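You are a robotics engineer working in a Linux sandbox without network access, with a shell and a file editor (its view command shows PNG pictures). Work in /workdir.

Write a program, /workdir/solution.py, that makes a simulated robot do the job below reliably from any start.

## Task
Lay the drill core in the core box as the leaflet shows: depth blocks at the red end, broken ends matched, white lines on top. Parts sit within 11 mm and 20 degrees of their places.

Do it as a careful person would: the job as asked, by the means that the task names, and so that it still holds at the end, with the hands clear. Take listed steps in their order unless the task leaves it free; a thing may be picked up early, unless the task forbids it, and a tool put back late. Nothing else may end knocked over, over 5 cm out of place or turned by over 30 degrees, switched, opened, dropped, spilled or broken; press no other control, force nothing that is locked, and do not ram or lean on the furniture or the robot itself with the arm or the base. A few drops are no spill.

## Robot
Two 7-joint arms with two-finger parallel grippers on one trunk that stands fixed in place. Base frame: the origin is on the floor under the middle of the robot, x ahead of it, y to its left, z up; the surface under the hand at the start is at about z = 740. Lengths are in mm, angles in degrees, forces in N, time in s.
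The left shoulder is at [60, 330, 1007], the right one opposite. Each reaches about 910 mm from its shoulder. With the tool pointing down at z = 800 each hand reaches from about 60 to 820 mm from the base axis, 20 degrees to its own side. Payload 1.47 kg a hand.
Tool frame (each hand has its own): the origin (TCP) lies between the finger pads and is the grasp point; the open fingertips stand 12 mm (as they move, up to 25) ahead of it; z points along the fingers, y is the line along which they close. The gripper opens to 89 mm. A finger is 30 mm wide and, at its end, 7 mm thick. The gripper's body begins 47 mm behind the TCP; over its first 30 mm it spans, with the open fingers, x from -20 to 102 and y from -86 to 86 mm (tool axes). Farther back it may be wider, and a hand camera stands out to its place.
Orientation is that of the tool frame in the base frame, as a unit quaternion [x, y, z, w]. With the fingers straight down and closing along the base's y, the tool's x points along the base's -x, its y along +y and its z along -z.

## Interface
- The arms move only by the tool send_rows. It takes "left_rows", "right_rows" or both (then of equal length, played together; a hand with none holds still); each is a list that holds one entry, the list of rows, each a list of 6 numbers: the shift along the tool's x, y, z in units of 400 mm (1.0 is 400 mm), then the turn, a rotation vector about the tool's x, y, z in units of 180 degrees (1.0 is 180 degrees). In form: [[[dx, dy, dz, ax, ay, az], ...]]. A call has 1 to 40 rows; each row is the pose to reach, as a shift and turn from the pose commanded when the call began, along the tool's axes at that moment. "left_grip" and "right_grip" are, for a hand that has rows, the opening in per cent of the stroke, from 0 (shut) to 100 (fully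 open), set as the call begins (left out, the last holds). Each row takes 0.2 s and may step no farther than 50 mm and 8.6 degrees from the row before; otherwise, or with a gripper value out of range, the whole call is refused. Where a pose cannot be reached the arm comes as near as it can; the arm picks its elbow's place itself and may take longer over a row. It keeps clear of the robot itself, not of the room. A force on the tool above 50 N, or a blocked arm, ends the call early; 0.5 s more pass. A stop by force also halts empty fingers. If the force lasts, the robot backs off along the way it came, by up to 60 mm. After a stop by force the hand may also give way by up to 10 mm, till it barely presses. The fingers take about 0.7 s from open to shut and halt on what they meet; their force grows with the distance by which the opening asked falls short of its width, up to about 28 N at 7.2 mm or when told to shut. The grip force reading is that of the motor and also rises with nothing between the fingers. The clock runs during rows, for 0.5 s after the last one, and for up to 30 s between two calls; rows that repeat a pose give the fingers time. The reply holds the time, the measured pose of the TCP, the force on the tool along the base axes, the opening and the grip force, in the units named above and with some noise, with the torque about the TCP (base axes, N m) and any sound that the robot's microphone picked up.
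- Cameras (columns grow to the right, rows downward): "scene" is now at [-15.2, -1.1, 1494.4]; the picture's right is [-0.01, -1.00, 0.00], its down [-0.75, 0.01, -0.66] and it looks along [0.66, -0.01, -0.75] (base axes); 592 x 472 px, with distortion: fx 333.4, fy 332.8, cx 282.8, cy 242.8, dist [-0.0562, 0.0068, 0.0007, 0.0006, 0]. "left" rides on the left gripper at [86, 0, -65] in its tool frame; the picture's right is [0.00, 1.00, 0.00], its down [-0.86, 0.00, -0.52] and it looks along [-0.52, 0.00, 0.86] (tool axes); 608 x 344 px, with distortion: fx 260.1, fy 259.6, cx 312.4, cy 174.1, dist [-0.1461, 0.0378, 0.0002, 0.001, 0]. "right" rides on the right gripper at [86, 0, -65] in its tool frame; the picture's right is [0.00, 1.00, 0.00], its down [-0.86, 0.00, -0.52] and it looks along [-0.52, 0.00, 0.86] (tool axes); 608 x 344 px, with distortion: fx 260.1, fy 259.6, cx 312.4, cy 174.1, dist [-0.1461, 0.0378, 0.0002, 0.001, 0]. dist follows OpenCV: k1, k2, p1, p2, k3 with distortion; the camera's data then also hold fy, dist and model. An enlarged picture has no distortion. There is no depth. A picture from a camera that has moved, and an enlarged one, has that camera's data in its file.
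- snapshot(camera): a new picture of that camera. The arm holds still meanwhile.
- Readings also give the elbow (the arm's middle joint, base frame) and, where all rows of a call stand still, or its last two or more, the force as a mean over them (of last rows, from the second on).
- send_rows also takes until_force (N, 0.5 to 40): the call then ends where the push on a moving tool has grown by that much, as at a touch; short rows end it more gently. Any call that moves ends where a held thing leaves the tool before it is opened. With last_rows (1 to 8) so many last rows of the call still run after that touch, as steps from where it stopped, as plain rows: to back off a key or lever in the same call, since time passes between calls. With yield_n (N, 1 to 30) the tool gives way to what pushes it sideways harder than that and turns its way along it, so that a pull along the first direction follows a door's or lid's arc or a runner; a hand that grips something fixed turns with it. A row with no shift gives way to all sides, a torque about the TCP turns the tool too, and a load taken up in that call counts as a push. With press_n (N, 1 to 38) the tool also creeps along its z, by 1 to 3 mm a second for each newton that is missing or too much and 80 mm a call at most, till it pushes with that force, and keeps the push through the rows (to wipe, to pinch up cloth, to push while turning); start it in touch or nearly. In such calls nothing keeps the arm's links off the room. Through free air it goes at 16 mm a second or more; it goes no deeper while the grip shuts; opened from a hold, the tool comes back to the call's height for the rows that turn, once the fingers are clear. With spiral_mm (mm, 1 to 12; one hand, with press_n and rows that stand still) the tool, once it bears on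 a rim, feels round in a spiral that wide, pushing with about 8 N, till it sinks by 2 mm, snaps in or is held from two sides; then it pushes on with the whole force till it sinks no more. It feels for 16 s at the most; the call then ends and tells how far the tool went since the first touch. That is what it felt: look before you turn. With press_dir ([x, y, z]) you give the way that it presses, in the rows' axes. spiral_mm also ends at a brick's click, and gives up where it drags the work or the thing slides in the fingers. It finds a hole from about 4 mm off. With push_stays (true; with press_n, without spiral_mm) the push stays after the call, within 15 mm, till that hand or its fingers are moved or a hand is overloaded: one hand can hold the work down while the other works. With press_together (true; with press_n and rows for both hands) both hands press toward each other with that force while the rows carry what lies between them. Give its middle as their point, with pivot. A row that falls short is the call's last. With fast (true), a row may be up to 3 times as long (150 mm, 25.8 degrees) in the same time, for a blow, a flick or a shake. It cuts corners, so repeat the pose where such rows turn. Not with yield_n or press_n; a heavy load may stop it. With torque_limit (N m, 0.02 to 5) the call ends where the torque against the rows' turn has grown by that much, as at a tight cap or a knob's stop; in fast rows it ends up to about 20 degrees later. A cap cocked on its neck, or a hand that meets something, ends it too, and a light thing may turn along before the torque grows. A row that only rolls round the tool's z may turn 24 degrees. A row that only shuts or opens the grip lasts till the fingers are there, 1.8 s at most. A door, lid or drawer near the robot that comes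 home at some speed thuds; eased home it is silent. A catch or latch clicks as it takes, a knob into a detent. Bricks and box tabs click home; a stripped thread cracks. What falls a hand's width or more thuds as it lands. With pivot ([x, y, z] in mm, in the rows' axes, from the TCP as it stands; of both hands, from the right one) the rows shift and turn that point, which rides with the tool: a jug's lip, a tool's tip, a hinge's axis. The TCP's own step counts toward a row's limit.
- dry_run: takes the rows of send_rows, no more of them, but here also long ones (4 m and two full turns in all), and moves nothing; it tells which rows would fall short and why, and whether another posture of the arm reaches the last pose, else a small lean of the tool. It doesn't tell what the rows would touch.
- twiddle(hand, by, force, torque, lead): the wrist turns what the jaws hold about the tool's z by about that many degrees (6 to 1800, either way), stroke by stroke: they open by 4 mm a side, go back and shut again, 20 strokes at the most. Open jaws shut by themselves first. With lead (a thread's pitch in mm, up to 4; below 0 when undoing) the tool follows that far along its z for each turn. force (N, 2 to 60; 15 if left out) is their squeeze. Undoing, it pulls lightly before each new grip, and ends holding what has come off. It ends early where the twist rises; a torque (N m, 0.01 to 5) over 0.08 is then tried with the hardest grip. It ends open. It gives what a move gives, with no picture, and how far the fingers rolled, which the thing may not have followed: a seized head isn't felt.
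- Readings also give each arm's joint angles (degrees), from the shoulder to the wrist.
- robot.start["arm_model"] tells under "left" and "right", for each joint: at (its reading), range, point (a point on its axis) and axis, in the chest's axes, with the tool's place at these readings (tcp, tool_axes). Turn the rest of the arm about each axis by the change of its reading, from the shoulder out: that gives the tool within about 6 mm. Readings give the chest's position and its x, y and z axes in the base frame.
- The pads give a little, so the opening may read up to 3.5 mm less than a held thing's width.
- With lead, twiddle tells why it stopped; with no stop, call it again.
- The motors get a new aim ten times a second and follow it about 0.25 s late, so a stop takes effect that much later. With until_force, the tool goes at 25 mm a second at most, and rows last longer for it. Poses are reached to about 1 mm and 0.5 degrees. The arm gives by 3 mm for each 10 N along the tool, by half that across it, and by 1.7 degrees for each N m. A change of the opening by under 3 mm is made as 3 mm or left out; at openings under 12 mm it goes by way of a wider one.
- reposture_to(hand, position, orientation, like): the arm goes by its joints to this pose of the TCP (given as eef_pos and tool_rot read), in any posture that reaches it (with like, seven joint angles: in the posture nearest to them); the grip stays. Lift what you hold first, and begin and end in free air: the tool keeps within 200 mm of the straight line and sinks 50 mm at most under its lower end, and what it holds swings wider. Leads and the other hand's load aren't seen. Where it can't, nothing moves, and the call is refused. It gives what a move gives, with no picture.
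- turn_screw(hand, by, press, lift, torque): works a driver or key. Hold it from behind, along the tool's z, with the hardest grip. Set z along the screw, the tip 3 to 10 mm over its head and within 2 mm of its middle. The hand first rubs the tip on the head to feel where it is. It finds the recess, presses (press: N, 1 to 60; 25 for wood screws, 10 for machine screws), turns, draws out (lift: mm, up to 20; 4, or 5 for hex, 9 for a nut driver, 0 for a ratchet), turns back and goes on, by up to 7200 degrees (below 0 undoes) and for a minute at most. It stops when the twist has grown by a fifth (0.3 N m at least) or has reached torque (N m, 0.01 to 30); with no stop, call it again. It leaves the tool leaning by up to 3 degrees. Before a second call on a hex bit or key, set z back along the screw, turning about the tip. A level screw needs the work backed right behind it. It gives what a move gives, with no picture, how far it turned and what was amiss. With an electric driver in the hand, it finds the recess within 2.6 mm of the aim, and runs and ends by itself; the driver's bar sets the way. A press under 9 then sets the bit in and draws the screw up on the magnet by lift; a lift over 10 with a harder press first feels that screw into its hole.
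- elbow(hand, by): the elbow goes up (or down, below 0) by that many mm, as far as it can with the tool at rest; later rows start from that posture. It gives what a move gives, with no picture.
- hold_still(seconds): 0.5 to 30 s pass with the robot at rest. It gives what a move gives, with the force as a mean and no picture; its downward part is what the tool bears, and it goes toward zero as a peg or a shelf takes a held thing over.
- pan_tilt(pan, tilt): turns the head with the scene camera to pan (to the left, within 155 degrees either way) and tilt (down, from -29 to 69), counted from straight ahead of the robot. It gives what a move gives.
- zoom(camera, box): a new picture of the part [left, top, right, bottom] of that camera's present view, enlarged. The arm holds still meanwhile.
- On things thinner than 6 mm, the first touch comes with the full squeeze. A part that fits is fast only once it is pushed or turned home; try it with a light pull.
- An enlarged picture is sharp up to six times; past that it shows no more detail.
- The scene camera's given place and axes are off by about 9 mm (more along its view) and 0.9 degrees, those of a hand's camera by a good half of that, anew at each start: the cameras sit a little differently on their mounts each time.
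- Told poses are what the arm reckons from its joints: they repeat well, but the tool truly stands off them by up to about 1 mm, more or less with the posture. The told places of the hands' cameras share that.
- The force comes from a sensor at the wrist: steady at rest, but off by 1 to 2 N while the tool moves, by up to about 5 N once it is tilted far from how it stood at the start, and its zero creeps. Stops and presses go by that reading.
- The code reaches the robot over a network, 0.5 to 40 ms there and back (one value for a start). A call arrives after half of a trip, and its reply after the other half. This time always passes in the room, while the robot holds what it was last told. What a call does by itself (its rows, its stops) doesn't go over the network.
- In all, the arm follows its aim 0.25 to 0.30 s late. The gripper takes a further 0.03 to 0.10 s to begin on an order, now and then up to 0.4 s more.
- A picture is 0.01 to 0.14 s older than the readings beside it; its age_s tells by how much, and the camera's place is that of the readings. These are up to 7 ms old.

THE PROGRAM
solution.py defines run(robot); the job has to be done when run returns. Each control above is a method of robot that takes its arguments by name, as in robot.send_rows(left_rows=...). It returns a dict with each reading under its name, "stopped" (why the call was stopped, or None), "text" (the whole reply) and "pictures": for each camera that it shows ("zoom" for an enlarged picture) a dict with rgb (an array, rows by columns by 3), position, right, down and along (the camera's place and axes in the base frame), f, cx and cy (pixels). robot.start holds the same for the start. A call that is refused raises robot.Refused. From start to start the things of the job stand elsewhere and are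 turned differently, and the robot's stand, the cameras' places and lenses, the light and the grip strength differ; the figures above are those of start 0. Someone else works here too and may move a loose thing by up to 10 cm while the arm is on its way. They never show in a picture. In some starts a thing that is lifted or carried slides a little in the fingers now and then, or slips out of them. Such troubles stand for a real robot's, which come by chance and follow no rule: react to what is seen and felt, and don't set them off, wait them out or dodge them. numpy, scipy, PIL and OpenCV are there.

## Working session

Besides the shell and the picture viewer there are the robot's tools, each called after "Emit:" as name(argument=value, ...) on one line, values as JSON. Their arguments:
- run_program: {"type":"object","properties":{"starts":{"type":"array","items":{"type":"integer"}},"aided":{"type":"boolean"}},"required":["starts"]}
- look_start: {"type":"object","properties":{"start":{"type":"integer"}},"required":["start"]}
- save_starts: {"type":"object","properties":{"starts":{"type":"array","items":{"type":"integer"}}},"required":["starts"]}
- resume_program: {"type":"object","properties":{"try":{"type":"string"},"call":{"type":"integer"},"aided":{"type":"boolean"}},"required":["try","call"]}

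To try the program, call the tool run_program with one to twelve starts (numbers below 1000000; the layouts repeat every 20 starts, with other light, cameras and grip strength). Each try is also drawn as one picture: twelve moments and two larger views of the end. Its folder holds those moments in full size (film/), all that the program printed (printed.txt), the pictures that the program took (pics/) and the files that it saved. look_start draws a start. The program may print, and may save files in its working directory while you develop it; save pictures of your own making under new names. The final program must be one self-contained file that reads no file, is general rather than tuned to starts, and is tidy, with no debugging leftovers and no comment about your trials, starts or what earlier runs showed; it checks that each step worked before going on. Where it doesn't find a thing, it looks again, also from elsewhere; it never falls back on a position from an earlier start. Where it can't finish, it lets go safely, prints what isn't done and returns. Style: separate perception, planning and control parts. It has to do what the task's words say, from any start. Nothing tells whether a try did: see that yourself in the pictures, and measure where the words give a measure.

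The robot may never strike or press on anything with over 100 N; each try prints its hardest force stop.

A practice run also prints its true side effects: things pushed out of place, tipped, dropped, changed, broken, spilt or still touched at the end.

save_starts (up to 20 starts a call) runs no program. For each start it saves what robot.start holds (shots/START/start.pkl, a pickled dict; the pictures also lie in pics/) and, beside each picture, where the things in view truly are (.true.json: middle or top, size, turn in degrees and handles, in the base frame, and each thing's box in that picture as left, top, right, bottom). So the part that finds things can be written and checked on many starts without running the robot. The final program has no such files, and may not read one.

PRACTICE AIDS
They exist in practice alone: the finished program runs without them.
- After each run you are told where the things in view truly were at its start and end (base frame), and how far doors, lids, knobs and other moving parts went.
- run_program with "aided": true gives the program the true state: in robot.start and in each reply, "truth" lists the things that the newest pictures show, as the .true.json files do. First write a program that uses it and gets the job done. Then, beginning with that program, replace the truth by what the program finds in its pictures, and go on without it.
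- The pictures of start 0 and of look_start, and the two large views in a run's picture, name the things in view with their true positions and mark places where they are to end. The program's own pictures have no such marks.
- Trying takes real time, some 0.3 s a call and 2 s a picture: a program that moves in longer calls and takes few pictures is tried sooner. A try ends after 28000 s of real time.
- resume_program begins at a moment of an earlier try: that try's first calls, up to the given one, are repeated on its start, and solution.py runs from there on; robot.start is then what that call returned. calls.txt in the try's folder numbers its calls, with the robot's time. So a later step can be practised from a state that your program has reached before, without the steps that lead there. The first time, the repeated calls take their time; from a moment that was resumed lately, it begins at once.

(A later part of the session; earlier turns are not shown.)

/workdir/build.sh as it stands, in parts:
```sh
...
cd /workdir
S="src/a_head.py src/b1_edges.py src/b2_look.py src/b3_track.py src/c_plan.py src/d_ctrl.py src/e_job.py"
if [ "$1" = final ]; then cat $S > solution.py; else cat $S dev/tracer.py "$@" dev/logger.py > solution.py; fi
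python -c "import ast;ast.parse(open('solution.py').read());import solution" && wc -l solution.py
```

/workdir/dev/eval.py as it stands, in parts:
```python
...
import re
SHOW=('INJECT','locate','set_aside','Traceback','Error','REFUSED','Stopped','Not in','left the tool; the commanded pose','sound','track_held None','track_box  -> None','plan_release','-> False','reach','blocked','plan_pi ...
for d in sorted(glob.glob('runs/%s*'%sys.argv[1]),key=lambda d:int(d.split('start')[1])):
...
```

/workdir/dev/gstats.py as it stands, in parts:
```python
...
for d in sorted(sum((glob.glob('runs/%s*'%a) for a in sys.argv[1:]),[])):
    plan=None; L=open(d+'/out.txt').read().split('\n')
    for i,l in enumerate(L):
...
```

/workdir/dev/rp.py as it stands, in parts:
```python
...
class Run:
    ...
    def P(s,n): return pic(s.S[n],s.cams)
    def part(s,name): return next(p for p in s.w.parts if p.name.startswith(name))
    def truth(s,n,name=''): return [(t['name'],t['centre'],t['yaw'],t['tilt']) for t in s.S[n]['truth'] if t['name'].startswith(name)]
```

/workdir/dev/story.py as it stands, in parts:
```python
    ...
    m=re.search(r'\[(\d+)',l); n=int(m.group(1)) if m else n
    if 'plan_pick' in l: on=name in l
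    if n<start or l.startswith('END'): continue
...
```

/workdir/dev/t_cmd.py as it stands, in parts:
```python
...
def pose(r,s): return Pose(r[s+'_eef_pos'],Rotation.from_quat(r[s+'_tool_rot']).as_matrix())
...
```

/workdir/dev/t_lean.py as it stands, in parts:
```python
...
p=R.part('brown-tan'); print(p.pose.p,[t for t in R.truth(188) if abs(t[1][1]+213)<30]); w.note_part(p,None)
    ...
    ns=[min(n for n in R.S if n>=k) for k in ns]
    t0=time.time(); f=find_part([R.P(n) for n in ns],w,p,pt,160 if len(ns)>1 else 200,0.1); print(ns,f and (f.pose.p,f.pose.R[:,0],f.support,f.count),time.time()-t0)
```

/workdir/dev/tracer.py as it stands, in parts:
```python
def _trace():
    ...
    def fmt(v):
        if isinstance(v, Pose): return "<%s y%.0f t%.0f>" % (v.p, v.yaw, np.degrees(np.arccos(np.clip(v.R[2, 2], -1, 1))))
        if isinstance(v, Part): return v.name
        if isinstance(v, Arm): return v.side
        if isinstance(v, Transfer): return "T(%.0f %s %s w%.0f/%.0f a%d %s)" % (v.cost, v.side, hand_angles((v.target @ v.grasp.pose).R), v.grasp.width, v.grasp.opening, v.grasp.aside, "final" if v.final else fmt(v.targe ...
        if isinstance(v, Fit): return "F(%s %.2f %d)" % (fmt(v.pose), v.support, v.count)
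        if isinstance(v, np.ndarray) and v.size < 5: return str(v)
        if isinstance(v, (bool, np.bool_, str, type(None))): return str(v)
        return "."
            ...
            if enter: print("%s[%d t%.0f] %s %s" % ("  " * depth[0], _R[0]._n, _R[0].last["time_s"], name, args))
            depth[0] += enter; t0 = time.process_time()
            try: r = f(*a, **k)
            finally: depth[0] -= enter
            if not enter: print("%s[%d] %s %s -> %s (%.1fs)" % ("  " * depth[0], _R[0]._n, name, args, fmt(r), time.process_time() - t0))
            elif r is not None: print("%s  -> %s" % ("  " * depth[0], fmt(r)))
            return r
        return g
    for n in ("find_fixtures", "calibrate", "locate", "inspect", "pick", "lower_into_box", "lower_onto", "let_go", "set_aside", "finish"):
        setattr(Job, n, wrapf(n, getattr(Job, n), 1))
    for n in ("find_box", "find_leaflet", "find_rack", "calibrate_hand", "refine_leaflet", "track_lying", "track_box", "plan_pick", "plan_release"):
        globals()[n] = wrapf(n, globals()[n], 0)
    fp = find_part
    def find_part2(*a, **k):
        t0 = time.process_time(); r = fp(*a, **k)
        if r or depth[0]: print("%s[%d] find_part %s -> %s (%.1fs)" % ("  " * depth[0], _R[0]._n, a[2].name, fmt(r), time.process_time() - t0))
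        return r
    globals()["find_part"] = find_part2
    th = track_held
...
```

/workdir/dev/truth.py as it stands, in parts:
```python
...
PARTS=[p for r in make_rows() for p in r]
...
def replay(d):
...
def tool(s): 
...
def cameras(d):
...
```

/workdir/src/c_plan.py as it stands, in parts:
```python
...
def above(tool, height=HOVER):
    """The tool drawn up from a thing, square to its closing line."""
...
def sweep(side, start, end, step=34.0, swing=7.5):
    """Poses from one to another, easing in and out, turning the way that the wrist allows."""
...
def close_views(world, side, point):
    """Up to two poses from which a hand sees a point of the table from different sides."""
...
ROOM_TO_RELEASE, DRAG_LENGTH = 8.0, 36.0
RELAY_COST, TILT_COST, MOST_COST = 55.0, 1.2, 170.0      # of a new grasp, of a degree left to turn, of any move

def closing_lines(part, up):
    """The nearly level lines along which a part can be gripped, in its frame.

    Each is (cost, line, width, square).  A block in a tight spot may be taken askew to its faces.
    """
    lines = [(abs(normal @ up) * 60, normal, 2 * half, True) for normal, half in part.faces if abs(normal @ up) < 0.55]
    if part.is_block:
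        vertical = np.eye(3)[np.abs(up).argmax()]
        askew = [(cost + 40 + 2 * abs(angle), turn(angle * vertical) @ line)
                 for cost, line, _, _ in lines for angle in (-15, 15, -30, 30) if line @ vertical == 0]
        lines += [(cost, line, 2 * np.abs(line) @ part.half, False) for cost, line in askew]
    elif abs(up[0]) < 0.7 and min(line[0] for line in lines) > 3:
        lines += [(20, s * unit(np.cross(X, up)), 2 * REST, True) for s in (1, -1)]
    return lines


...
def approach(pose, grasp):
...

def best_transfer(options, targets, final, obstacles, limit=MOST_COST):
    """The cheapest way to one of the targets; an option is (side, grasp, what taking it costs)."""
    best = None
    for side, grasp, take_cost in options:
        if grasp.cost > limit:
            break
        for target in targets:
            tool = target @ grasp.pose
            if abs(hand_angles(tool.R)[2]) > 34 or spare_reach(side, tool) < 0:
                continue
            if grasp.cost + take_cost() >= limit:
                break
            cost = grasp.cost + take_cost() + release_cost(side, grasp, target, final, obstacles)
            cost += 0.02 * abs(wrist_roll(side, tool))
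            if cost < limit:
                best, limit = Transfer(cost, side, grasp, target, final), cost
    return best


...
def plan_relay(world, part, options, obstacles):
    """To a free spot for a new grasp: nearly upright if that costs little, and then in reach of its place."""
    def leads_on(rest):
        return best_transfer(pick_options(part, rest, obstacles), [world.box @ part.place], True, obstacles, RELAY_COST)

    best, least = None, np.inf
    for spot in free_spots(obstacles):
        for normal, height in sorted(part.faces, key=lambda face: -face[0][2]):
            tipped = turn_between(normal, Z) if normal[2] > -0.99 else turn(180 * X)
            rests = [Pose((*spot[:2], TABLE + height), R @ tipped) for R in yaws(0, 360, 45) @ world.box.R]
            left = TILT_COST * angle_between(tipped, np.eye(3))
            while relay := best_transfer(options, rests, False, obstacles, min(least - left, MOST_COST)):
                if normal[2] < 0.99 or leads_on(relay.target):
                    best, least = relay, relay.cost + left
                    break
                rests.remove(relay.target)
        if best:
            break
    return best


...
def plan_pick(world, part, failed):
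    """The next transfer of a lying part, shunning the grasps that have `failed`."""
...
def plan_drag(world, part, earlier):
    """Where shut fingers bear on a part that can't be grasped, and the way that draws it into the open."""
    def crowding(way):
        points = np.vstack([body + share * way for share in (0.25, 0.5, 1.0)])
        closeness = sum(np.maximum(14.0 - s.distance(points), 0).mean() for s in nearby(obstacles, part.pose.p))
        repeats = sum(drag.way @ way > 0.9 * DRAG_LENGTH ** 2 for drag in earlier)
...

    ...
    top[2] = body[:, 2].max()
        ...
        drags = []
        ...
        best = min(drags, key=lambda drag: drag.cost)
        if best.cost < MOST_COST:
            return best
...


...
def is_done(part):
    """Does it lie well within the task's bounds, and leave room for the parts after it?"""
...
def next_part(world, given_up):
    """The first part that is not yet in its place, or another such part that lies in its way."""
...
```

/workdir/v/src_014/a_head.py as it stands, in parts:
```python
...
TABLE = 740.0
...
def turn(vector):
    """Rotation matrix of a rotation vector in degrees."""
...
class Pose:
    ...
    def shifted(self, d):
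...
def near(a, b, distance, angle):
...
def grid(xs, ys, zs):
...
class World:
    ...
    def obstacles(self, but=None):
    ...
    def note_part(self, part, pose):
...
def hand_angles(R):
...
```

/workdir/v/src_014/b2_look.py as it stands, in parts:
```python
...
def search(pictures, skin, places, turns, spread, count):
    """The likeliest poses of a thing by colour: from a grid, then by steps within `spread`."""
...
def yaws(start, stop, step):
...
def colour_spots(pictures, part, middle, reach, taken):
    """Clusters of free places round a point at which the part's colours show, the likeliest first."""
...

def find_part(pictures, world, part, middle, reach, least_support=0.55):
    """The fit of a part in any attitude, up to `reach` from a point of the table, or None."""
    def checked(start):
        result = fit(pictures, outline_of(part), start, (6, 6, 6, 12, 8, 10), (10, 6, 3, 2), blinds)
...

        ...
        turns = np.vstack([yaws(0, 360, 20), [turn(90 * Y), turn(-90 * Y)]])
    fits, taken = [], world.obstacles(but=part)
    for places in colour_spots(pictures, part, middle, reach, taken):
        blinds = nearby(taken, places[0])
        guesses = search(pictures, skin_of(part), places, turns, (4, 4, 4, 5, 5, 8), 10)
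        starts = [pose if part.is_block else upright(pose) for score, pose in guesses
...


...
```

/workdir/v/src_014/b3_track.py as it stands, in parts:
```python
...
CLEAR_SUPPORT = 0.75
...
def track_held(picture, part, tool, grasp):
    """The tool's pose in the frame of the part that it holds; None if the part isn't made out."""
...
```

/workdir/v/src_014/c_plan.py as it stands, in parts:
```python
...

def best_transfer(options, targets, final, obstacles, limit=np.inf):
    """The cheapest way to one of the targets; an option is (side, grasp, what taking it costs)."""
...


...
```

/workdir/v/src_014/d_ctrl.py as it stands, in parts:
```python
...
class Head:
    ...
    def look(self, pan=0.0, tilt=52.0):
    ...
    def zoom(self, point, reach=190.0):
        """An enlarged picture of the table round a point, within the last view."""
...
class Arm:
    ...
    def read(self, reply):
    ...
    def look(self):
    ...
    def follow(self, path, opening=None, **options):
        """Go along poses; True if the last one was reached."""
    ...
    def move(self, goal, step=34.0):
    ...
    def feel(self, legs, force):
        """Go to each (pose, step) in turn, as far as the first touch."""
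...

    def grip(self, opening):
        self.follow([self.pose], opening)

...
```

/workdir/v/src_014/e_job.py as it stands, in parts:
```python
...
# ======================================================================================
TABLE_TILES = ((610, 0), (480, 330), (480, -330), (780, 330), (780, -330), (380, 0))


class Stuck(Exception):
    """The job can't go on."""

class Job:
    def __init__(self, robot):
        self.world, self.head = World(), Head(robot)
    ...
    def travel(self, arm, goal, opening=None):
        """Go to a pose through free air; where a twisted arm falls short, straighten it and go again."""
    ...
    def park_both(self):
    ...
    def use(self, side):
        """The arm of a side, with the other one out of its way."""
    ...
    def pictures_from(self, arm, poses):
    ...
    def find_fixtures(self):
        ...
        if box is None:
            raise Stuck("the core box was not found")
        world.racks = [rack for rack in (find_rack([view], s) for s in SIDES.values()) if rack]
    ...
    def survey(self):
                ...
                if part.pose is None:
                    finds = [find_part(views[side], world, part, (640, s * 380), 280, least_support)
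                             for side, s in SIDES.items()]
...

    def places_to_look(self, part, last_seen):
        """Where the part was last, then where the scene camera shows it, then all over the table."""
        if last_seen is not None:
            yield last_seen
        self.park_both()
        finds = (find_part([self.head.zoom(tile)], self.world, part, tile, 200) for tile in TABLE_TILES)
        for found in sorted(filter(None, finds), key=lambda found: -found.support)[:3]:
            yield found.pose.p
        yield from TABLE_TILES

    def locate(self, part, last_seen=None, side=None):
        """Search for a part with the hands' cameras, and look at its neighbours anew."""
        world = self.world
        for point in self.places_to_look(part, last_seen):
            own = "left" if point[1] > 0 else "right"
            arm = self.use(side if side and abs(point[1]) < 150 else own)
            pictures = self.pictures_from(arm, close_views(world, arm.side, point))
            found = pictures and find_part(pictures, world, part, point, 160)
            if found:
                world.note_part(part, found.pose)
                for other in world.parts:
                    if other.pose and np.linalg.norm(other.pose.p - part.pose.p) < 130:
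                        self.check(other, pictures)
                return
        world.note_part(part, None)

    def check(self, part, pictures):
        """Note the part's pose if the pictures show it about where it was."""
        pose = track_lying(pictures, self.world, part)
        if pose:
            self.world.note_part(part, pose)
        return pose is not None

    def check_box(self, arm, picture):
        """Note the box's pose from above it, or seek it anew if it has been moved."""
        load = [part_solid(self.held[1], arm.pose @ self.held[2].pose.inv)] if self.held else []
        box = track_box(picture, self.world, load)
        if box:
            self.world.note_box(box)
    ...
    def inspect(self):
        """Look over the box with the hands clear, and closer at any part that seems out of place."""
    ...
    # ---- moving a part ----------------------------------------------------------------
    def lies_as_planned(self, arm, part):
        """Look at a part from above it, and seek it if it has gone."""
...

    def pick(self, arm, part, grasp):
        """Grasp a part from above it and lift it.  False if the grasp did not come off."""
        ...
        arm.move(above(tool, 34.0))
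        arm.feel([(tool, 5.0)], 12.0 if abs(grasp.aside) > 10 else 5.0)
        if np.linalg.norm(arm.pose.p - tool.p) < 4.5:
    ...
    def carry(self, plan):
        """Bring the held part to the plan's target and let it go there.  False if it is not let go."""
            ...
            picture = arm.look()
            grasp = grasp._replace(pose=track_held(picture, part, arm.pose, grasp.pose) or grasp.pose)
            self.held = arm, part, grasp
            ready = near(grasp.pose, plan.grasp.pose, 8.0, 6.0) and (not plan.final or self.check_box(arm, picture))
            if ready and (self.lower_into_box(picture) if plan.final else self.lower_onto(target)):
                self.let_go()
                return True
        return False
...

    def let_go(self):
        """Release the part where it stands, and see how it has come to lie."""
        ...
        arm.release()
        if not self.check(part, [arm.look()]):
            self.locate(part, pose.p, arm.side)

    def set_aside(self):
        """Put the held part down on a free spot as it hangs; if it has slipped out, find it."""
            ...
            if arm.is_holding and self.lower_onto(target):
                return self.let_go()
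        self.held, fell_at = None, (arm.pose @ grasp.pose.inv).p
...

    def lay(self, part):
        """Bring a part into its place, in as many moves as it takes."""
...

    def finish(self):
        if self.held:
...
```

View /workdir/v/a.png

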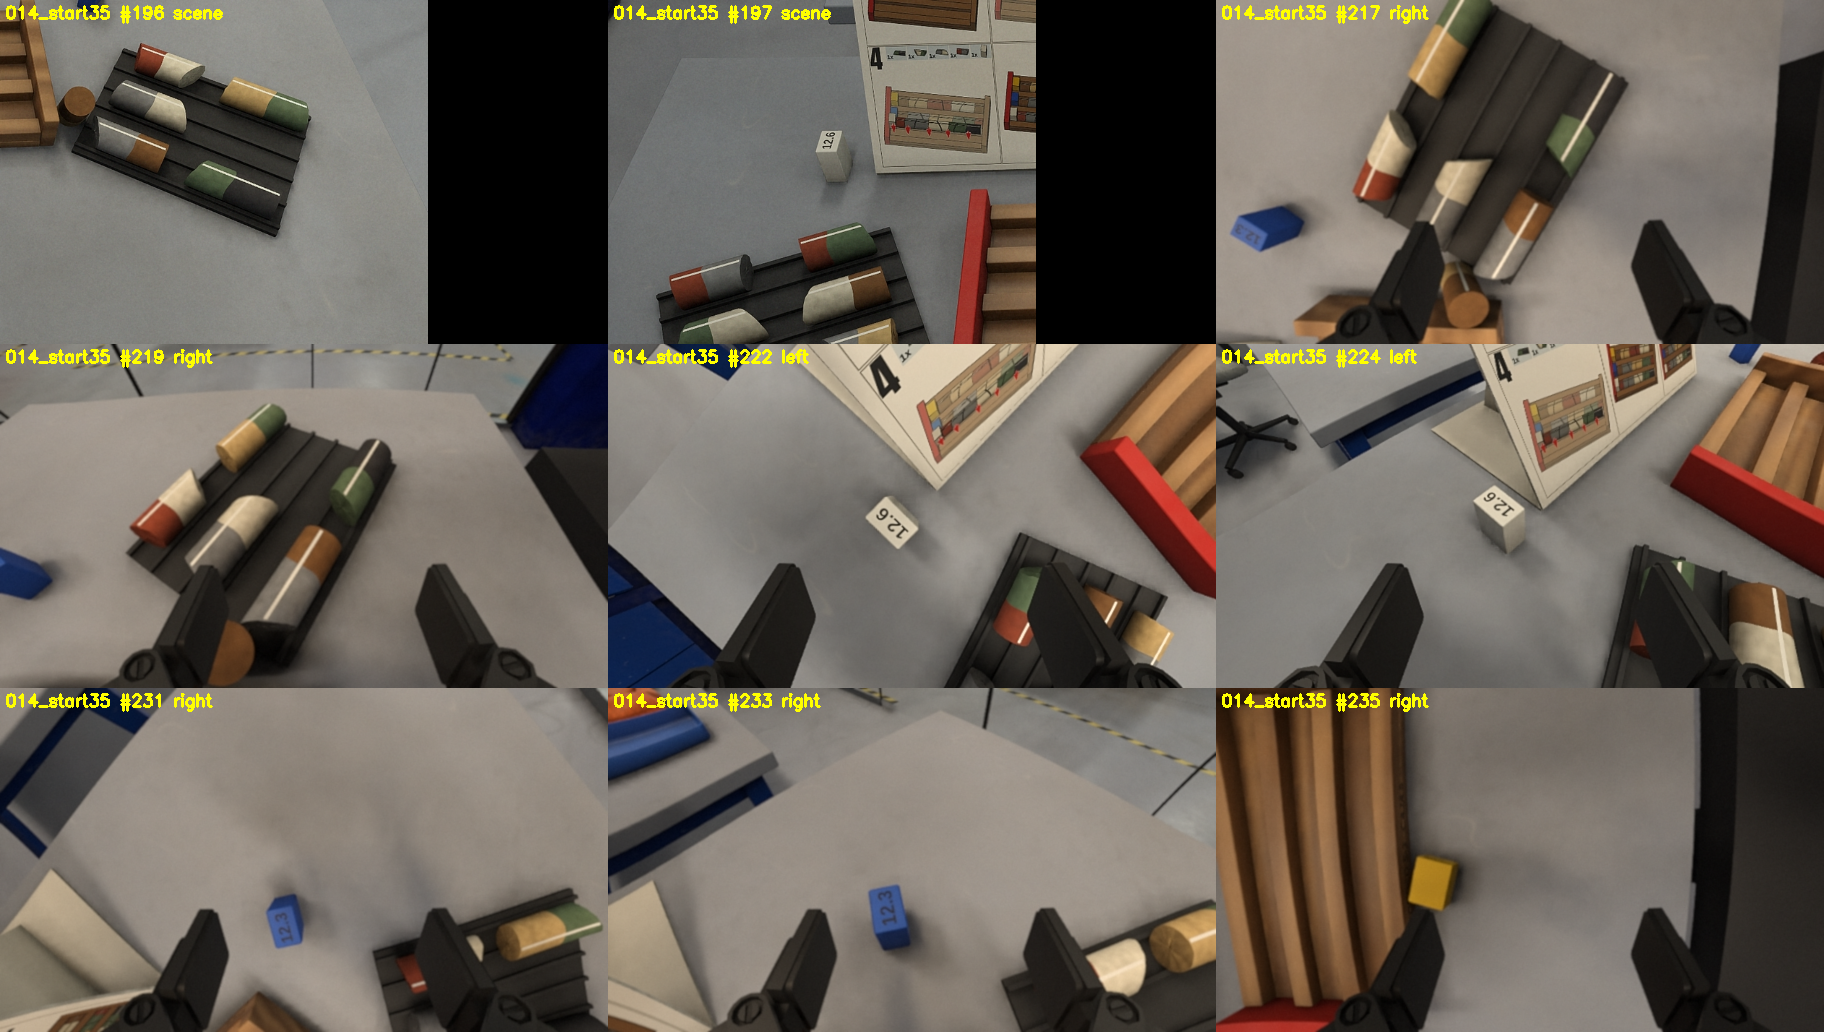

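```bash
cd /workdir && python - <<'E'
def edit(p,pairs):
    s=open(p).read()
    for a,b in pairs:
        assert s.count(a)==1,(p,s.count(a),a); s=s.replace(a,b)
    open(p,'w').write(s)
edit('src/c_plan.py',[
("RELAY_COST, TILT_COST, MOST_COST = 55.0, 1.2, 170.0      # of a new grasp, of a degree left to turn, of any move","RELAY_COST, TILT_COST = 55.0, 1.2       # of a new grasp, and of each degree that is left to turn"),
("limit=MOST_COST","limit=np.inf"),("min(least - left, MOST_COST)","least - left"),("best.cost < MOST_COST","best.cost < np.inf")])
edit('src/b2_look.py',[
('''def find_part(pictures, world, part, middle, reach, least_support=0.55):
    """The fit of a part in any attitude, up to `reach` from a point of the table, or None."""
''','''def attitudes(part):
    """The ways that a part can lie on something flat, and those in which it leans."""
    if part.is_block:
        return (np.vstack([yaws(0, 180, 20) @ turn(90 * axis) for axis in (0 * Z, X, Y)]),
                np.vstack([yaws(0, 360, 30) @ turn(tip * axis) for axis in (X, Y) for tip in (30, 60)]))
    return (np.vstack([yaws(0, 360, 20), [turn(90 * Y), turn(-90 * Y)]]),
            np.vstack([yaws(0, 360, 24) @ turn(pitch * Y) for pitch in (-62, -30, 30, 62)]))


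def find_part(pictures, world, part, middle, reach, least_support=0.55, may_lean=True):
    """The fit of a part up to `reach` from a point of the table, or None."""
'''),
('''    if part.is_block:
        turns = np.vstack([yaws(0, 180, 20) @ turn(90 * axis) for axis in (0 * Z, X, Y)])
    else:
        turns = np.vstack([yaws(0, 360, 20), [turn(90 * Y), turn(-90 * Y)]])
    fits, taken = [], world.obstacles(but=part)
    for places in colour_spots(pictures, part, middle, reach, taken):
''','''    fits, taken = [], world.obstacles(but=part)
    spots = colour_spots(pictures, part, middle, reach, taken)
    for turns, places in itertools.product(attitudes(part)[:1 + may_lean], spots):
''')])
E
python dev/t_lean.py; cat > dev/t_tumble.py <<'E'
"""re-run every find_part of the locates in some runs; compare with the truth"""
from rp import *
import re
for name in sys.argv[1:]:
    R=Run(name); T=open(R.d+'/out.txt').read().split('\n'); states=list(replay(R.d)); seen=set()
    for i,l in enumerate(T):
        m=re.search(r'\[(\d+) t\d+\] locate (\S+) \w+ \[(.*?)\]',l)
        if not m: continue
        f=next(re.search(r'\[(\d+)\] find_part.*-> (.*)',x) for x in T[i:] if 'find_part' in x); n=int(f.group(1))
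        ns=[k for k in R.S if int(m.group(1))<k<=n]; pt=[float(x) for x in m.group(3).split()]
        if int(m.group(1))>700 or not ns: continue
        S=next(s for s in states if s['n']>=n); p=R.part(m.group(2))
        for a,q in zip(R.w.parts,PARTS): R.w.note_part(a,S['poses'].get(q) if a is not p else None)
        t0=time.time(); r=find_part([R.P(k) for k in ns],R.w,p,pt,160)
        tr=r and min((t for t in R.truth(ns[-1])+R.truth(ns[0]) if t[0]!='core box'),key=lambda t:np.linalg.norm(t[1]-r.pose.p))
        print(name,n,m.group(2),'was',re.sub(r'\s+',' ',f.group(2))[:52],'| now',r and '%s t%.0f %.2f %d'%(r.pose.p.round(),np.degrees(np.arccos(r.pose.R[2,2])),r.support,r.count),'| true',r and (round(float(np.linalg.norm(tr[1]-r.pose.p)),1),tr[3]),'%.0fs'%(time.time()-t0),flush=True)
E
python dev/t_tumble.py 014_start21 014_start23 014_start27 014_start32 014_start33 > v/tu1.txt 2>&1 & python dev/t_tumble.py 014_start35 014_start36 014_start38 014_start39 014_start25 > v/tu2.txt 2>&1; wait; cat v/tu1.txt v/tu2.txt | cut -c10-175
```

```text
[ 547.04 -212.93  766.  ] [('core piece', [551.0, -213.0, 766.0], -1.0, 90)]
[(188, 'right'), (190, 'right'), (194, 'scene'), (195, 'scene'), (196, 'scene'), (197, 'scene'), (198, 'scene'), (199, 'scene'), (203, 'right'), (205, 'right'), (210, 'left'), (212, 'left'), (217, 'right'), (219, 'right'), (222, 'left'), (224, 'left'), (231, 'right'), (233, 'right'), (235, 'right'), (237, 'right')]
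[188, 190] (array([ 548.76, -214.14,  769.56]), array([ 0.41, -0.02, -0.91]), np.float64(0.7862790858317716), 168) 3.631138324737549
[196] (array([ 609.38, -154.99,  755.78]), array([-0.53,  0.65,  0.55]), np.float64(0.5849032445212852), 44) 5.106537580490112
[212, 217] (array([ 546.98, -229.25,  787.93]), array([ 0.32, -0.95, -0.01]), np.float64(0.4585248243023145), 93) 4.212368726730347
21 139 blue was F(<[489.5 -75.1 762.4] y-52 t1> 0.80 122) (0.4s) | now [489. -75. 762.] t1 0.81 122 | true (1.4, 0) 0s
21 181 grey-tan was F(<[457.4 318.3 764.1] y-100 t0> 0.94 238) (1.1s) | now [457. 318. 764.] t0 0.94 238 | true (2.7, 0) 1s
21 276 grey-cream was F(<[607.5 -82. 769.9] y-89 t79> 0.92 152) (1.3s) | now [607. -82. 770.] t79 0.93 152 | true (1.3, 81) 1s
21 288 grey-cream was F(<[603.2 -82.2 769.6] y-89 t66> 0.86 163) (1.2s) | now [603. -82. 769.] t66 0.84 179 | true (1.8, 68) 1s
21 303 grey-cream was F(<[539.9 -46.6 771.5] y-146 t77> 0.89 190) (1.1s) | now [540. -47. 772.] t77 0.89 190 | true (4.9, 78) 1s
21 368 green-black was F(<[ 480. -351.8 769. ] y-98 t1> 0.77 245) (5.5s) | now [ 480. -352.  769.] t0 0.77 245 | true (5.8, 0) 10s
21 382 green-black was F(<[ 604.6 -122.8 787.6] y-97 t31> 0.90 226) (1.3s) | now [ 605. -123.  788.] t31 0.90 226 | true (5.1, 31) 1s
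23 97 red-cream was F(<[ 614.4 -128.3 770.5] y-89 t147> 0.92 143) (0.9s) | now [ 614. -128.  770.] t147 0.92 144 | true (2.4, 150) 1s
23 129 red-cream was F(<[388.7 -31.3 756.6] y40 t137> 0.87 222) (1.1s) | now [389. -31. 757.] t137 0.87 222 | true (5.6, 135) 1s
23 209 blue was None (0.7s) | now [ 747. -328.  763.] t1 0.92 108 | true (2.4, 0) 0s
23 238 blue was F(<[622.7 -62.3 779. ] y-90 t124> 0.91 156) (0.5s) | now [623. -62. 779.] t124 0.91 156 | true (1.4, 125) 1s
23 258 blue was F(<[610.5 -55.3 777. ] y-95 t153> 0.67 132) (1.1s) | now [617. -56. 779.] t62 0.87 156 | true (3.3, 61) 2s
23 348 grey-tan was F(<[546. 115.4 785. ] y-66 t38> 0.90 244) (1.2s) | now [546. 115. 785.] t38 0.90 244 | true (5.8, 38) 1s
27 143 blue was F(<[ 802. -296.4 758.6] y102 t90> 0.85 156) (0.4s) | now [ 802. -296.  759.] t90 0.85 156 | true (1.2, 90) 0s
27 157 blue was F(<[453.3 -93.4 752.7] y141 t90> 0.91 156) (0.4s) | now [453. -93. 753.] t90 0.92 156 | true (0.8, 90) 0s
27 220 grey-tan was F(<[636.5 47.4 770. ] y-100 t1> 0.91 208) (1.2s) | now [636.  47. 770.] t1 0.91 200 | true (2.7, 0) 1s
27 239 tan-green was F(<[ 629.4 -143.6 808.3] y-102 t0> 0.92 194) (1.2s) | now [ 629. -143.  808.] t0 0.92 194 | true (0.8, 0) 1s
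27 304 white was F(<[439. -55.6 752.5] y-157 t90> 0.80 144) (1.3s) | now [439. -56. 752.] t90 0.80 144 | true (0.7, 90) 3s
32 53 yellow was F(<[666. 165.9 779.3] y93 t61> 0.87 70) (0.4s) | now [666. 166. 779.] t61 0.87 70 | true (1.2, 58) 0s
32 142 brown-tan was F(<[667.3 123.6 769.3] y-85 t16> 0.87 231) (1.6s) | now [667. 124. 769.] t16 0.83 249 | true (4.0, 15) 1s
32 157 brown-tan was F(<[613.5 96.3 783. ] y-128 t28> 0.74 245) (2.8s) | now [614.  96. 783.] t28 0.74 245 | true (3.6, 27) 6s
32 243 blue was F(<[463.2 5. 764.2] y-42 t0> 0.83 156) (0.3s) | now [463.   5. 764.] t0 0.83 156 | true (1.6, 0) 0s
32 333 white was F(<[537.7 150.9 776.2] y-86 t1> 0.88 69) (0.4s) | now [538. 151. 776.] t1 0.88 69 | true (2.4, 0) 0s
32 512 yellow was F(<[418.6 -45. 759.1] y38 t89> 0.87 112) (0.3s) | now [419. -45. 759.] t89 0.87 112 | true (2.3, 90) 0s
32 557 blue was F(<[598. 161.4 776.1] y-85 t3> 0.82 95) (0.4s) | now [599. 161. 776.] t1 0.96 66 | true (2.0, 0) 0s
33 201 green-red was F(<[598. 239. 763.9] y-43 t151> 0.91 152) (1.2s) | now [598. 239. 764.] t151 0.90 153 | true (4.3, 152) 1s
33 249 green-red was F(<[475.3 7.4 757.7] y-59 t111> 0.94 221) (1.0s) | now [475.   7. 758.] t111 0.94 221 | true (3.0, 112) 1s
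33 264 green-red was F(<[416.9 1.5 758.1] y-51 t135> 0.88 195) (1.1s) | now [417.   2. 758.] t135 0.88 195 | true (4.5, 135) 1s
33 368 cream-green was F(<[548.2 216.3 758.3] y11 t67> 0.72 301) (0.9s) | now [548. 216. 758.] t67 0.72 301 | true (1.4, 68) 2s
33 395 cream-green was F(<[389. -12.8 758.5] y-45 t23> 0.83 249) (1.2s) | now [389. -13. 758.] t23 0.83 249 | true (2.1, 22) 1s
35 49 yellow was F(<[757.5 211.1 758.3] y110 t90> 0.91 123) (0.4s) | now [757. 211. 758.] t90 0.91 123 | true (2.9, 90) 0s
35 103 yellow was F(<[610.3 87.3 776.7] y90 t178> 0.56 91) (1.7s) | now [601.  87. 780.] t131 0.92 136 | true (2.7, 131) 2s
35 115 yellow was F(<[600.8 86.6 780. ] y89 t131> 0.90 136) (0.4s) | now [601.  87. 780.] t131 0.90 136 | true (2.7, 131) 0s
35 133 yellow was F(<[429.6 -0.1 752.5] y-148 t89> 0.94 103) (0.3s) | now [430.  -0. 753.] t89 0.94 103 | true (2.6, 90) 0s
35 152 yellow was F(<[473.1 23.5 752.4] y-150 t90> 0.87 156) (0.3s) | now [473.  24. 752.] t90 0.87 156 | true (1.8, 90) 0s
35 190 brown-tan was None (1.7s) | now [ 549. -214.  770.] t84 0.78 166 | true (4.4, 90) 4s
35 480 yellow was F(<[445. 10.9 752.1] y-176 t91> 0.88 118) (0.3s) | now [445.  11. 752.] t91 0.88 118 | true (2.3, 90) 0s
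36 51 yellow was F(<[699.5 208.6 763.2] y-80 t1> 0.87 116) (0.5s) | now [700. 209. 763.] t1 0.87 116 | true (1.6, 0) 0s
36 69 yellow was F(<[401.1 5.5 762.9] y131 t1> 0.89 139) (0.3s) | now [401.   5. 763.] t1 0.89 139 | true (2.6, 0) 0s
36 97 brown-tan was F(<[ 522.2 -375.6 763.6] y-91 t23> 0.90 234) (1.1s) | now [ 522. -376.  764.] t23 0.90 234 | true (3.5, 22) 1s
36 111 brown-tan was F(<[ 489.4 -316.2 763.5] y-89 t98> 0.92 160) (1.2s) | now [ 489. -316.  763.] t98 0.86 183 | true (2.9, 98) 1s
36 194 tan-red was F(<[685.2 27.6 770.1] y-89 t0> 0.85 248) (1.2s) | now [685.  28. 770.] t0 0.85 248 | true (3.3, 0) 1s
36 288 tan-green was F(<[ 594.8 -299.9 763.3] y-91 t22> 0.94 236) (1.1s) | now [ 595. -300.  763.] t23 0.94 236 | true (1.1, 22) 1s
36 396 cream-green was F(<[558.8 205.5 767.3] y21 t15> 0.88 214) (1.3s) | now [559. 205. 767.] t15 0.88 214 | true (3.1, 16) 1s
36 457 green-black was F(<[ 453.5 -381.2 763. ] y-89 t0> 0.88 237) (2.3s) | now [ 454. -381.  763.] t0 0.88 237 | true (4.6, 0) 1s
36 479 tan-red was F(<[685.2 27.8 771.2] y-89 t1> 0.79 239) (2.7s) | now [685.  28. 771.] t1 0.79 238 | true (4.1, 0) 5s
36 538 tan-red was F(<[685.2 27.8 770.6] y-89 t1> 0.81 192) (1.2s) | now [685.  28. 771.] t1 0.82 196 | true (4.0, 0) 1s
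38 51 yellow was F(<[702.7 151.1 786.3] y-118 t89> 0.81 107) (0.4s) | now [703. 151. 786.] t89 0.81 107 | true (0.8, 90) 0s
38 199 blue was F(<[671.8 166.5 776.1] y-91 t0> 0.78 99) (0.4s) | now [672. 166. 776.] t0 0.93 67 | true (1.3, 0) 0s
38 288 red-grey was F(<[619.8 131.5 784. ] y-141 t25> 0.81 240) (1.5s) | now [620. 132. 784.] t25 0.80 239 | true (5.0, 25) 1s
38 318 grey-cream was F(<[ 553. -229.1 764.6] y-92 t69> 0.72 246) (3.5s) | now [ 553. -229.  765.] t69 0.72 245 | true (2.2, 66) 9s
38 348 grey-cream was F(<[416.3 -56.4 758.4] y-154 t136> 0.77 245) (2.0s) | now [416. -56. 758.] t136 0.77 245 | true (3.7, 135) 4s
39 49 yellow was F(<[685.8 147. 779.4] y-85 t60> 0.75 116) (1.4s) | now [686. 147. 779.] t58 0.84 116 | true (0.4, 57) 0s
39 81 yellow was F(<[560.5 60.2 778.7] y-90 t61> 0.90 136) (0.4s) | now [560.  60. 779.] t61 0.90 136 | true (1.7, 60) 0s
39 172 cream-brown was F(<[617.3 -89.9 770.2] y-90 t105> 0.90 219) (1.3s) | now [617. -90. 770.] t106 0.90 219 | true (4.9, 106) 2s
39 277 blue was F(<[ 774.5 -279. 750.9] y-176 t90> 0.87 156) (0.4s) | now [ 774. -279.  751.] t90 0.87 156 | true (1.6, 90) 0s
39 308 blue was F(<[425.4 12. 750. ] y151 t90> 0.84 118) (0.4s) | now [425.  12. 750.] t90 0.85 118 | true (2.1, 90) 0s
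39 664 tan-green was F(<[399.3 0.2 758.1] y-49 t22> 0.94 250) (1.1s) | now [399.   0. 758.] t22 0.94 250 | true (2.1, 22) 1s
25 83 tan-red was F(<[514.1 264.3 798.1] y33 t15> 0.88 218) (1.2s) | now [514. 264. 798.] t15 0.88 218 | true (1.7, 15) 1s
25 113 red-cream was F(<[662. -45.7 769.8] y-71 t23> 0.84 249) (1.2s) | now [662. -46. 770.] t23 0.84 249 | true (3.6, 22) 1s
25 145 red-cream was F(<[381.3 -2.9 758.1] y-114 t0> 0.90 234) (1.3s) | now [381.  -3. 758.] t0 0.90 234 | true (2.2, 0) 1s
25 161 red-cream was F(<[522.3 -19.6 770.5] y-72 t91> 0.85 234) (0.8s) | now [522. -20. 770.] t91 0.85 234 | true (2.3, 90) 1s
25 250 cream-brown was F(<[668.3 -66.2 769.9] y-71 t1> 0.88 249) (0.8s) | now [668. -66. 770.] t1 0.88 249 | true (5.6, 0) 1s
```

```bash
cd /workdir && python - <<'E'
def edit(p,pairs):
    s=open(p).read()
    for a,b in pairs:
        assert s.count(a)==1,(p,s.count(a),a); s=s.replace(a,b)
    open(p,'w').write(s)
s=open('src/e_job.py').read()
def between(a,b): return s[s.index(a):s.index(b)]
edit('src/e_job.py',[
('''TABLE_TILES = ((610, 0), (480, 330), (480, -330), (780, 330), (780, -330), (380, 0))
''','''SCENE_TILES = ((610, 0), (480, 330), (480, -330), (780, 330), (780, -330), (380, 0))
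HAND_TILES = grid((400, 580, 760), (0, 220, -220, 440, -440), TABLE)
Move = namedtuple("Move", "outcome plan")
'''),
("(640, s * 380), 280, least_support)","(640, s * 380), 280, least_support, False)"),
(between("    def places_to_look","    def check(self"),'''    def places_to_look(self, part, last_seen):
        """Where the part was last, then where the scene camera shows it, then all over the table."""
        if last_seen is not None:
            yield last_seen
        self.park_both()
        finds = (find_part([self.head.zoom(tile)], self.world, part, tile, 200) for tile in SCENE_TILES)
        for found in sorted(filter(None, finds), key=lambda found: -found.support)[:3]:
            yield found.pose.p
        middle = self.world.box.p if last_seen is None else last_seen
        yield from sorted(HAND_TILES, key=lambda tile: np.linalg.norm(tile - middle))

    def locate(self, part, last_seen=None, side=None):
        """Search for a part with the hands' cameras."""
        self.world.note_part(part, None)
        for point in self.places_to_look(part, last_seen):
            own = "left" if point[1] > 0 else "right"
            arm = self.use(side if side and abs(point[1]) < 150 else own)
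            pictures = self.pictures_from(arm, close_views(self.world, arm.side, point))
            if pictures and self.find_among_neighbours(part, point, pictures):
                return

    def find_among_neighbours(self, part, point, pictures):
        """Note where a part lies near a point, and where those round it are that it may have knocked."""
        world = self.world
        around = [other for other in world.parts if other.pose and np.linalg.norm((other.pose.p - point)[:2]) < 130]
        unsure = {other: other.pose for other in around if not self.check(other, pictures)}
        for other in unsure:
            world.note_part(other, None)
        for other, pose in unsure.items():
            found = find_part(pictures, world, other, pose.p, 80, CLEAR_SUPPORT)
            world.note_part(other, found and found.pose)
        found = find_part(pictures, world, part, point, 160)
        world.note_part(part, found and found.pose)
        for other, pose in unsure.items():
            world.note_part(other, other.pose or pose)
        return found is not None

'''),
(between("    def lies_as_planned","    def pick(self"),'''    def lies_as_planned(self, arm, part, in_doubt):
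        """Look at a part from above it; seek it if it has gone, or if its pose stays in doubt."""
        planned = part.pose
        seen = self.check(part, [arm.look()])
        if seen and near(part.pose, planned, 6.0, 9.0):
            return True
        if in_doubt or not seen:
            self.locate(part, planned.p, arm.side)
        return False

'''),
("12.0 if abs(grasp.aside) > 10 else 5.0","5.0"),
('''            grasp = grasp._replace(pose=track_held(picture, part, arm.pose, grasp.pose) or grasp.pose)
''','''            seen = track_held(picture, part, arm.pose, grasp.pose)
            grasp = grasp._replace(pose=seen or grasp.pose)
'''),
('''                self.let_go()
                return True''','''                self.let_go(in_doubt=seen is None)
                return True'''),
('''    def let_go(self):''','''    def let_go(self, in_doubt):'''),
('''        if not self.check(part, [arm.look()]):
            self.locate(part, pose.p, arm.side)
''','''        if in_doubt or not self.check(part, [arm.look()]):
            self.locate(part, pose.p, arm.side)
'''),
("return self.let_go()","return self.let_go(in_doubt=True)"),
(between("    def lay(self","    def finish"),'''    def drag(self, part, plan):
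        """Bear lightly on top of a part with shut fingers, and draw it along."""
        arm = self.use(plan.side)
        if self.travel(arm, above(plan.tool), 0.0):
            arm.move(above(plan.tool, 20.0))
            arm.feel([(above(plan.tool, -10.0), 2.5)], 3.0)
            if arm.stopped:
                arm.wipe(plan.way, 6.0)
            arm.move(above(arm.pose), 20.0)
        self.locate(part, part.pose.p + plan.way / 2, arm.side)

    def advance(self, part, moves):
        """Make the next move with a part, in the light of the earlier ones, and tell how it went."""
        if part.pose is None:
            self.locate(part)
            return Move("sought", None)
        outcomes = [move.outcome for move in moves if move.outcome != "looked"]
        failed = [move.plan for move in moves if move.outcome in ("missed", "lost")]
        plan = None if outcomes[-2:] == ["missed", "missed"] else plan_pick(self.world, part, failed)
        if plan is None:
            plan = plan_drag(self.world, part, [move.plan for move in moves if move.outcome == "dragged"])
            if plan is None:
                self.locate(part, part.pose.p)
                return Move("sought", None)
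            self.drag(part, plan)
            return Move("dragged", plan)
        arm = self.use(plan.side)
        if not self.travel(arm, above(approach(part.pose, plan.grasp)), plan.grasp.opening):
            return Move("missed", plan)
        if not self.lies_as_planned(arm, part, in_doubt=bool(moves) and moves[-1].outcome == "looked"):
            return Move("looked", plan)
        if not self.pick(arm, part, plan.grasp):
            self.locate(part, part.pose.p, arm.side)
            return Move("missed", plan)
        if not self.carry(plan):
            self.set_aside()
            self.inspect()
            return Move("lost", plan)
        return Move("carried", plan)

    def work(self):
        self.survey()
        for _ in range(3):
            moves = {part: [] for part in self.world.parts}
            while part := next_part(self.world, [part for part in moves if is_hopeless(moves[part])]):
                moves[part].append(self.advance(part, moves[part]))
            self.inspect()
            if all(is_done(part) for part in self.world.parts):
                break

'''),
('''class Job:
''','''def is_hopeless(moves):
    outcomes = [move.outcome for move in moves]
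    return len(moves) >= 24 or outcomes.count("sought") >= 2 or outcomes.count("dragged") >= 6


class Job:
''')])
edit('src/d_ctrl.py',[('''    def grip(self, opening):''','''    def wipe(self, way, force):
        """Move along a way while pressing down."""
        path = sweep(self.side, self.pose, self.pose.shifted(way), 4.0)
        self.follow(path, press_n=force, press_dir=(-self.pose.R[2]).tolist())

    def grip(self, opening):''')])
edit('dev/tracer.py',[('"set_aside", "finish")','"set_aside", "finish", "drag")'),('"plan_pick", "plan_release")','"plan_pick", "plan_release", "plan_drag")'),
('''        if isinstance(v, Fit)''','''        if isinstance(v, Drag): return "D(%.0f %s %s %s way %s)" % (v.cost, v.side, v.tool.p, hand_angles(v.tool.R), v.way)
        if isinstance(v, Fit)''')])
edit('dev/eval.py',[("'INJECT',","'INJECT','plan_drag',")])
edit('dev/story.py',[("if 'plan_pick' in l:","if 'plan_pick' in l or 'plan_drag' in l:")])
E
cat > dev/short.py <<'E'


def _short():
    """stop once the part that needed the most care first has been laid"""
    adv = Job.advance
    state = {}
    def advance(self, part, moves):
        first = state.setdefault("first", part)
        if is_done(first) or len(moves) > 14: raise Stuck("short test over")
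        return adv(self, part, moves)
    Job.advance = advance
_short()
E
./build.sh dev/short.py; sed -n 45,56p runs/014_start32/calls.txt | cut -c1-150
```

```text
1844 solution.py
45 109.7 s send_rows
46 110.8 s send_rows
47 111.8 s send_rows
48 115.5 s send_rows
49 117.2 s reposture_to
50 121.5 s send_rows
51 121.6 s snapshot
52 123.7 s send_rows
53 123.7 s snapshot
54 130.1 s send_rows
55 133.2 s reposture_to
56 135.9 s send_rows
```

Emit:
resume_program(try="014_start32", call=53, aided=true)

```text
start 32: the program ran to its end; ended at 281 s after 69 calls; force stops 0; side effects: none; picture: runs/016_start32/film.png
truly, at the start (base frame, mm): core box middle [614.0, 11.0, 765.0], turned -85.0 degrees; yellow depth block middle [821.0, 244.0, 763.0], turned -67.0 degrees; core piece middle [588.0, -415.0, 764.0], turned -90.0 degrees; core piece middle [472.0, 403.0, 764.0], turned 102.0 degrees; core piece middle [660.0, -291.0, 764.0], turned -90.0 degrees; core piece middle [565.0, 305.0, 764.0], turned -78.0 degrees; blue depth block middle [750.0, -296.0, 763.0], turned -72.0 degrees; core piece middle [520.0, -282.0, 764.0], turned 90.0 degrees; core piece middle [498.0, 287.0, 764.0], turned -78.0 degrees; core piece middle [658.0, -413.0, 764.0], turned -90.0 degrees; core piece middle [636.0, 311.0, 764.0], turned 102.0 degrees; white depth block middle [718.0, 281.0, 763.0], turned -107.0 degrees; core piece middle [609.0, 432.0, 764.0], turned -78.0 degrees; core piece middle [590.0, -290.0, 764.0], turned -90.0 degrees; core piece middle [540.0, 419.0, 764.0], turned 102.0 degrees; core piece middle [519.0, -406.0, 764.0], turned -90.0 degrees
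truly, at the end (base frame, mm): core box middle [586.0, 153.0, 765.0], turned -89.0 degrees; yellow depth block middle [646.0, 305.0, 775.0], turned -89.0 degrees; core piece middle [588.0, -415.0, 764.0], turned -90.0 degrees; core piece middle [496.0, 523.0, 764.0], turned 90.0 degrees; core piece middle [660.0, -291.0, 764.0], turned -90.0 degrees; core piece middle [565.0, 397.0, 764.0], turned -91.0 degrees; blue depth block middle [750.0, -296.0, 763.0], turned -72.0 degrees; core piece middle [520.0, -282.0, 764.0], turned 90.0 degrees; core piece middle [495.0, 409.0, 764.0], turned -89.0 degrees; core piece middle [658.0, -413.0, 764.0], turned -90.0 degrees; core piece middle [635.0, 396.0, 764.0], turned 90.0 degrees; white depth block middle [718.0, 281.0, 763.0], turned -107.0 degrees; core piece middle [634.0, 521.0, 764.0], turned -90.0 degrees; core piece middle [590.0, -290.0, 764.0], turned -90.0 degrees; core piece middle [566.0, 518.0, 764.0], turned 91.0 degrees; core piece middle [519.0, -406.0, 764.0], turned -90.0 degrees
Not in place: brown-tan piece, tan-red piece, red-cream piece, cream-brown piece, blue block, brown-grey piece, grey-tan piece, tan-green piece, green-red piece, white block, red-grey piece, grey-cream piece, cream-green piece, green-black piece
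```

```bash
cd /workdir && grep -v "find_part.*piece" runs/016_start32/out.txt | cut -c1-170 | head -90
```

```text
[1] reposture left True [ -65.    63.4   67.5  112.5   11.2   46.8 -107.9] -> [-20.8  -0.7   9.6 115.6   0.4  65.  -11.4]
[3] reposture right True [-35.    4.7  -1.5 122.7   0.   52.6 -36.4] -> [-20.8  -0.6   9.7 115.4   0.   65.3 -11. ]
[4 t134] find_fixtures 
  [6] find_box  -> <[582.7 158.1 740. ] y-88 t0> (0.4s)
  [6] find_leaflet  -> <[759.8   0.1 740. ] y-1 t0> (0.1s)
  [6] find_rack  -> <[553.2 479.8 740. ] y91 t0> (0.1s)
  [6] find_rack  -> <[ 585.3 -343.2  740. ] y90 t0> (0.1s)
[6 t135] calibrate left
  [14] calibrate_hand <[582.7 158.1 740. ] y-88 t0> -> <[585.6 151.1 739.9] y-89 t0> (0.1s)
[19 t157] calibrate right
  [27] calibrate_hand <[585.6 151.1 740. ] y-89 t0> -> <[585.2 151.8 739.5] y-89 t0> (0.1s)
[33] reposture right True [-123.6    1.4  113.   115.3   -1.4   65.3  -10.2] -> [-105.     0.1   94.   114.7   -0.1   65.8  -10.8]
[36] find_box  -> <[581.7 157.7 740. ] y-89 t0> (0.3s)
[37] find_leaflet  -> <[763.7  -5.5 740. ] y-2 t0> (0.1s)
[37] refine_leaflet  -> <[761.3  -6.8 740. ] y-1 t0> (0.4s)
[37] find_rack  -> <[557.4 473.6 740. ] y91 t0> (0.1s)
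[37] find_rack  -> <[ 586.9 -350.9  740. ] y90 t0> (0.1s)
[37] find_part yellow block -> F(<[650.4 252.8 771.4] y-23 t71> 0.82 141) (0.4s)
[37] find_part blue block -> F(<[ 748.4 -294.2  764.6] y-72 t1> 0.79 136) (0.8s)
[37] find_part white block -> F(<[717.5 279.  763.7] y-106 t1> 0.89 83) (0.4s)
[37] plan_pick yellow block -> T(55 left [-43.7  60.   -0. ] w36/58 a0 <[400.   0. 763.] y-44 t0>) (0.9s)
[39] track_lying yellow block -> <[649.8 255.4 771.6] y-8 t60> (0.1s)
[39] plan_pick yellow block -> T(51 left [-43.7  60.   -0. ] w36/58 a0 <[400.   0. 763.] y-44 t0>) (0.7s)
[41] track_lying yellow block -> <[650.6 255.2 773.1] y-7 t58> (0.1s)
[41 t225] pick left yellow block
  -> True
[47] track_held [ 0.7 -0.6  1.5] [ 0. -0. -0.]
[47 t235] lower_onto <[400.   0. 763.] y-44 t0>
  [48] follow left short by [ -0.7   0.7 -11. ] 0.3deg: stopped in row 19 (left hand): the force on the tool changed by as muc
  -> True
[48 t240] let_go 
  [52] track_lying yellow block -> <[399.9  -0.8 763. ] y-43 t0> (0.1s)
[52] plan_pick yellow block -> T(14 left [-88.7   0.   -0. ] w36/58 a0 final) (0.1s)
[54] reposture left True [ -42.2   40.3   57.5   75.2  146.2  -81.7 -167.1] -> [-34.9  -0.8  23.6 115.5   0.5  65.1 -11.4]
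[56] track_lying yellow block -> <[399.9  -0.6 763.1] y-43 t0> (0.1s)
[56 t258] pick left yellow block
  -> True
[62] track_held [-0.  -0.1 -0.2] [ 0. -0. -0.]
[62] track_box  -> <[585.3 150.2 740.6] y-89 t0> (0.0s)
[62 t268] lower_into_box 
  [64] follow left short by [-0.7 -0.3 -4.1] 0.1deg: stopped in row 20 (left hand): the force on the tool changed by as muc
  -> True
[64 t274] let_go 
  [68] track_lying yellow block -> <[645.  303.7 775.2] y-88 t0> (0.1s)
Stopped: short test over
[68 t278] finish 
END yellow block (array([-0.2,  0.2,  0.2]), 0.4) <[645.  303.7 775.2] y-88 t0>
END brown-tan piece None <[ 588.  -410.4  765.2] y-90 t0>
END tan-red piece None <[494.4 522.1 765.1] y91 t0>
END red-cream piece None <[ 658.4 -286.9  765.1] y-90 t1>
END cream-brown piece None <[563.7 388.1 765.8] y-90 t0>
END blue block None <[ 748.4 -294.2  764.6] y-72 t1>
END brown-grey piece None <[ 518.  -287.4  765.7] y90 t2>
END grey-tan piece None <[494.2 403.4 766.3] y-89 t1>
END tan-green piece None <[ 658.1 -412.2  764.8] y-90 t0>
END green-red piece None <[633.8 397.1 765.1] y90 t0>
END white block None <[717.5 279.  763.7] y-106 t1>
END red-grey piece None <[632.6 520.6 765.7] y-90 t1>
END grey-cream piece None <[ 588.2 -287.4  765.2] y-90 t1>
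END cream-green piece None <[564.  515.7 765.6] y91 t1>
END green-black piece None <[ 517.8 -410.6  765.6] y-91 t1>
time 281.1 calls 69 cpu 50
Not in place: brown-tan piece, tan-red piece, red-cream piece, cream-brown piece, blue block, brown-grey piece, grey-tan piece, tan-green piece, green-red piece, white bl
```

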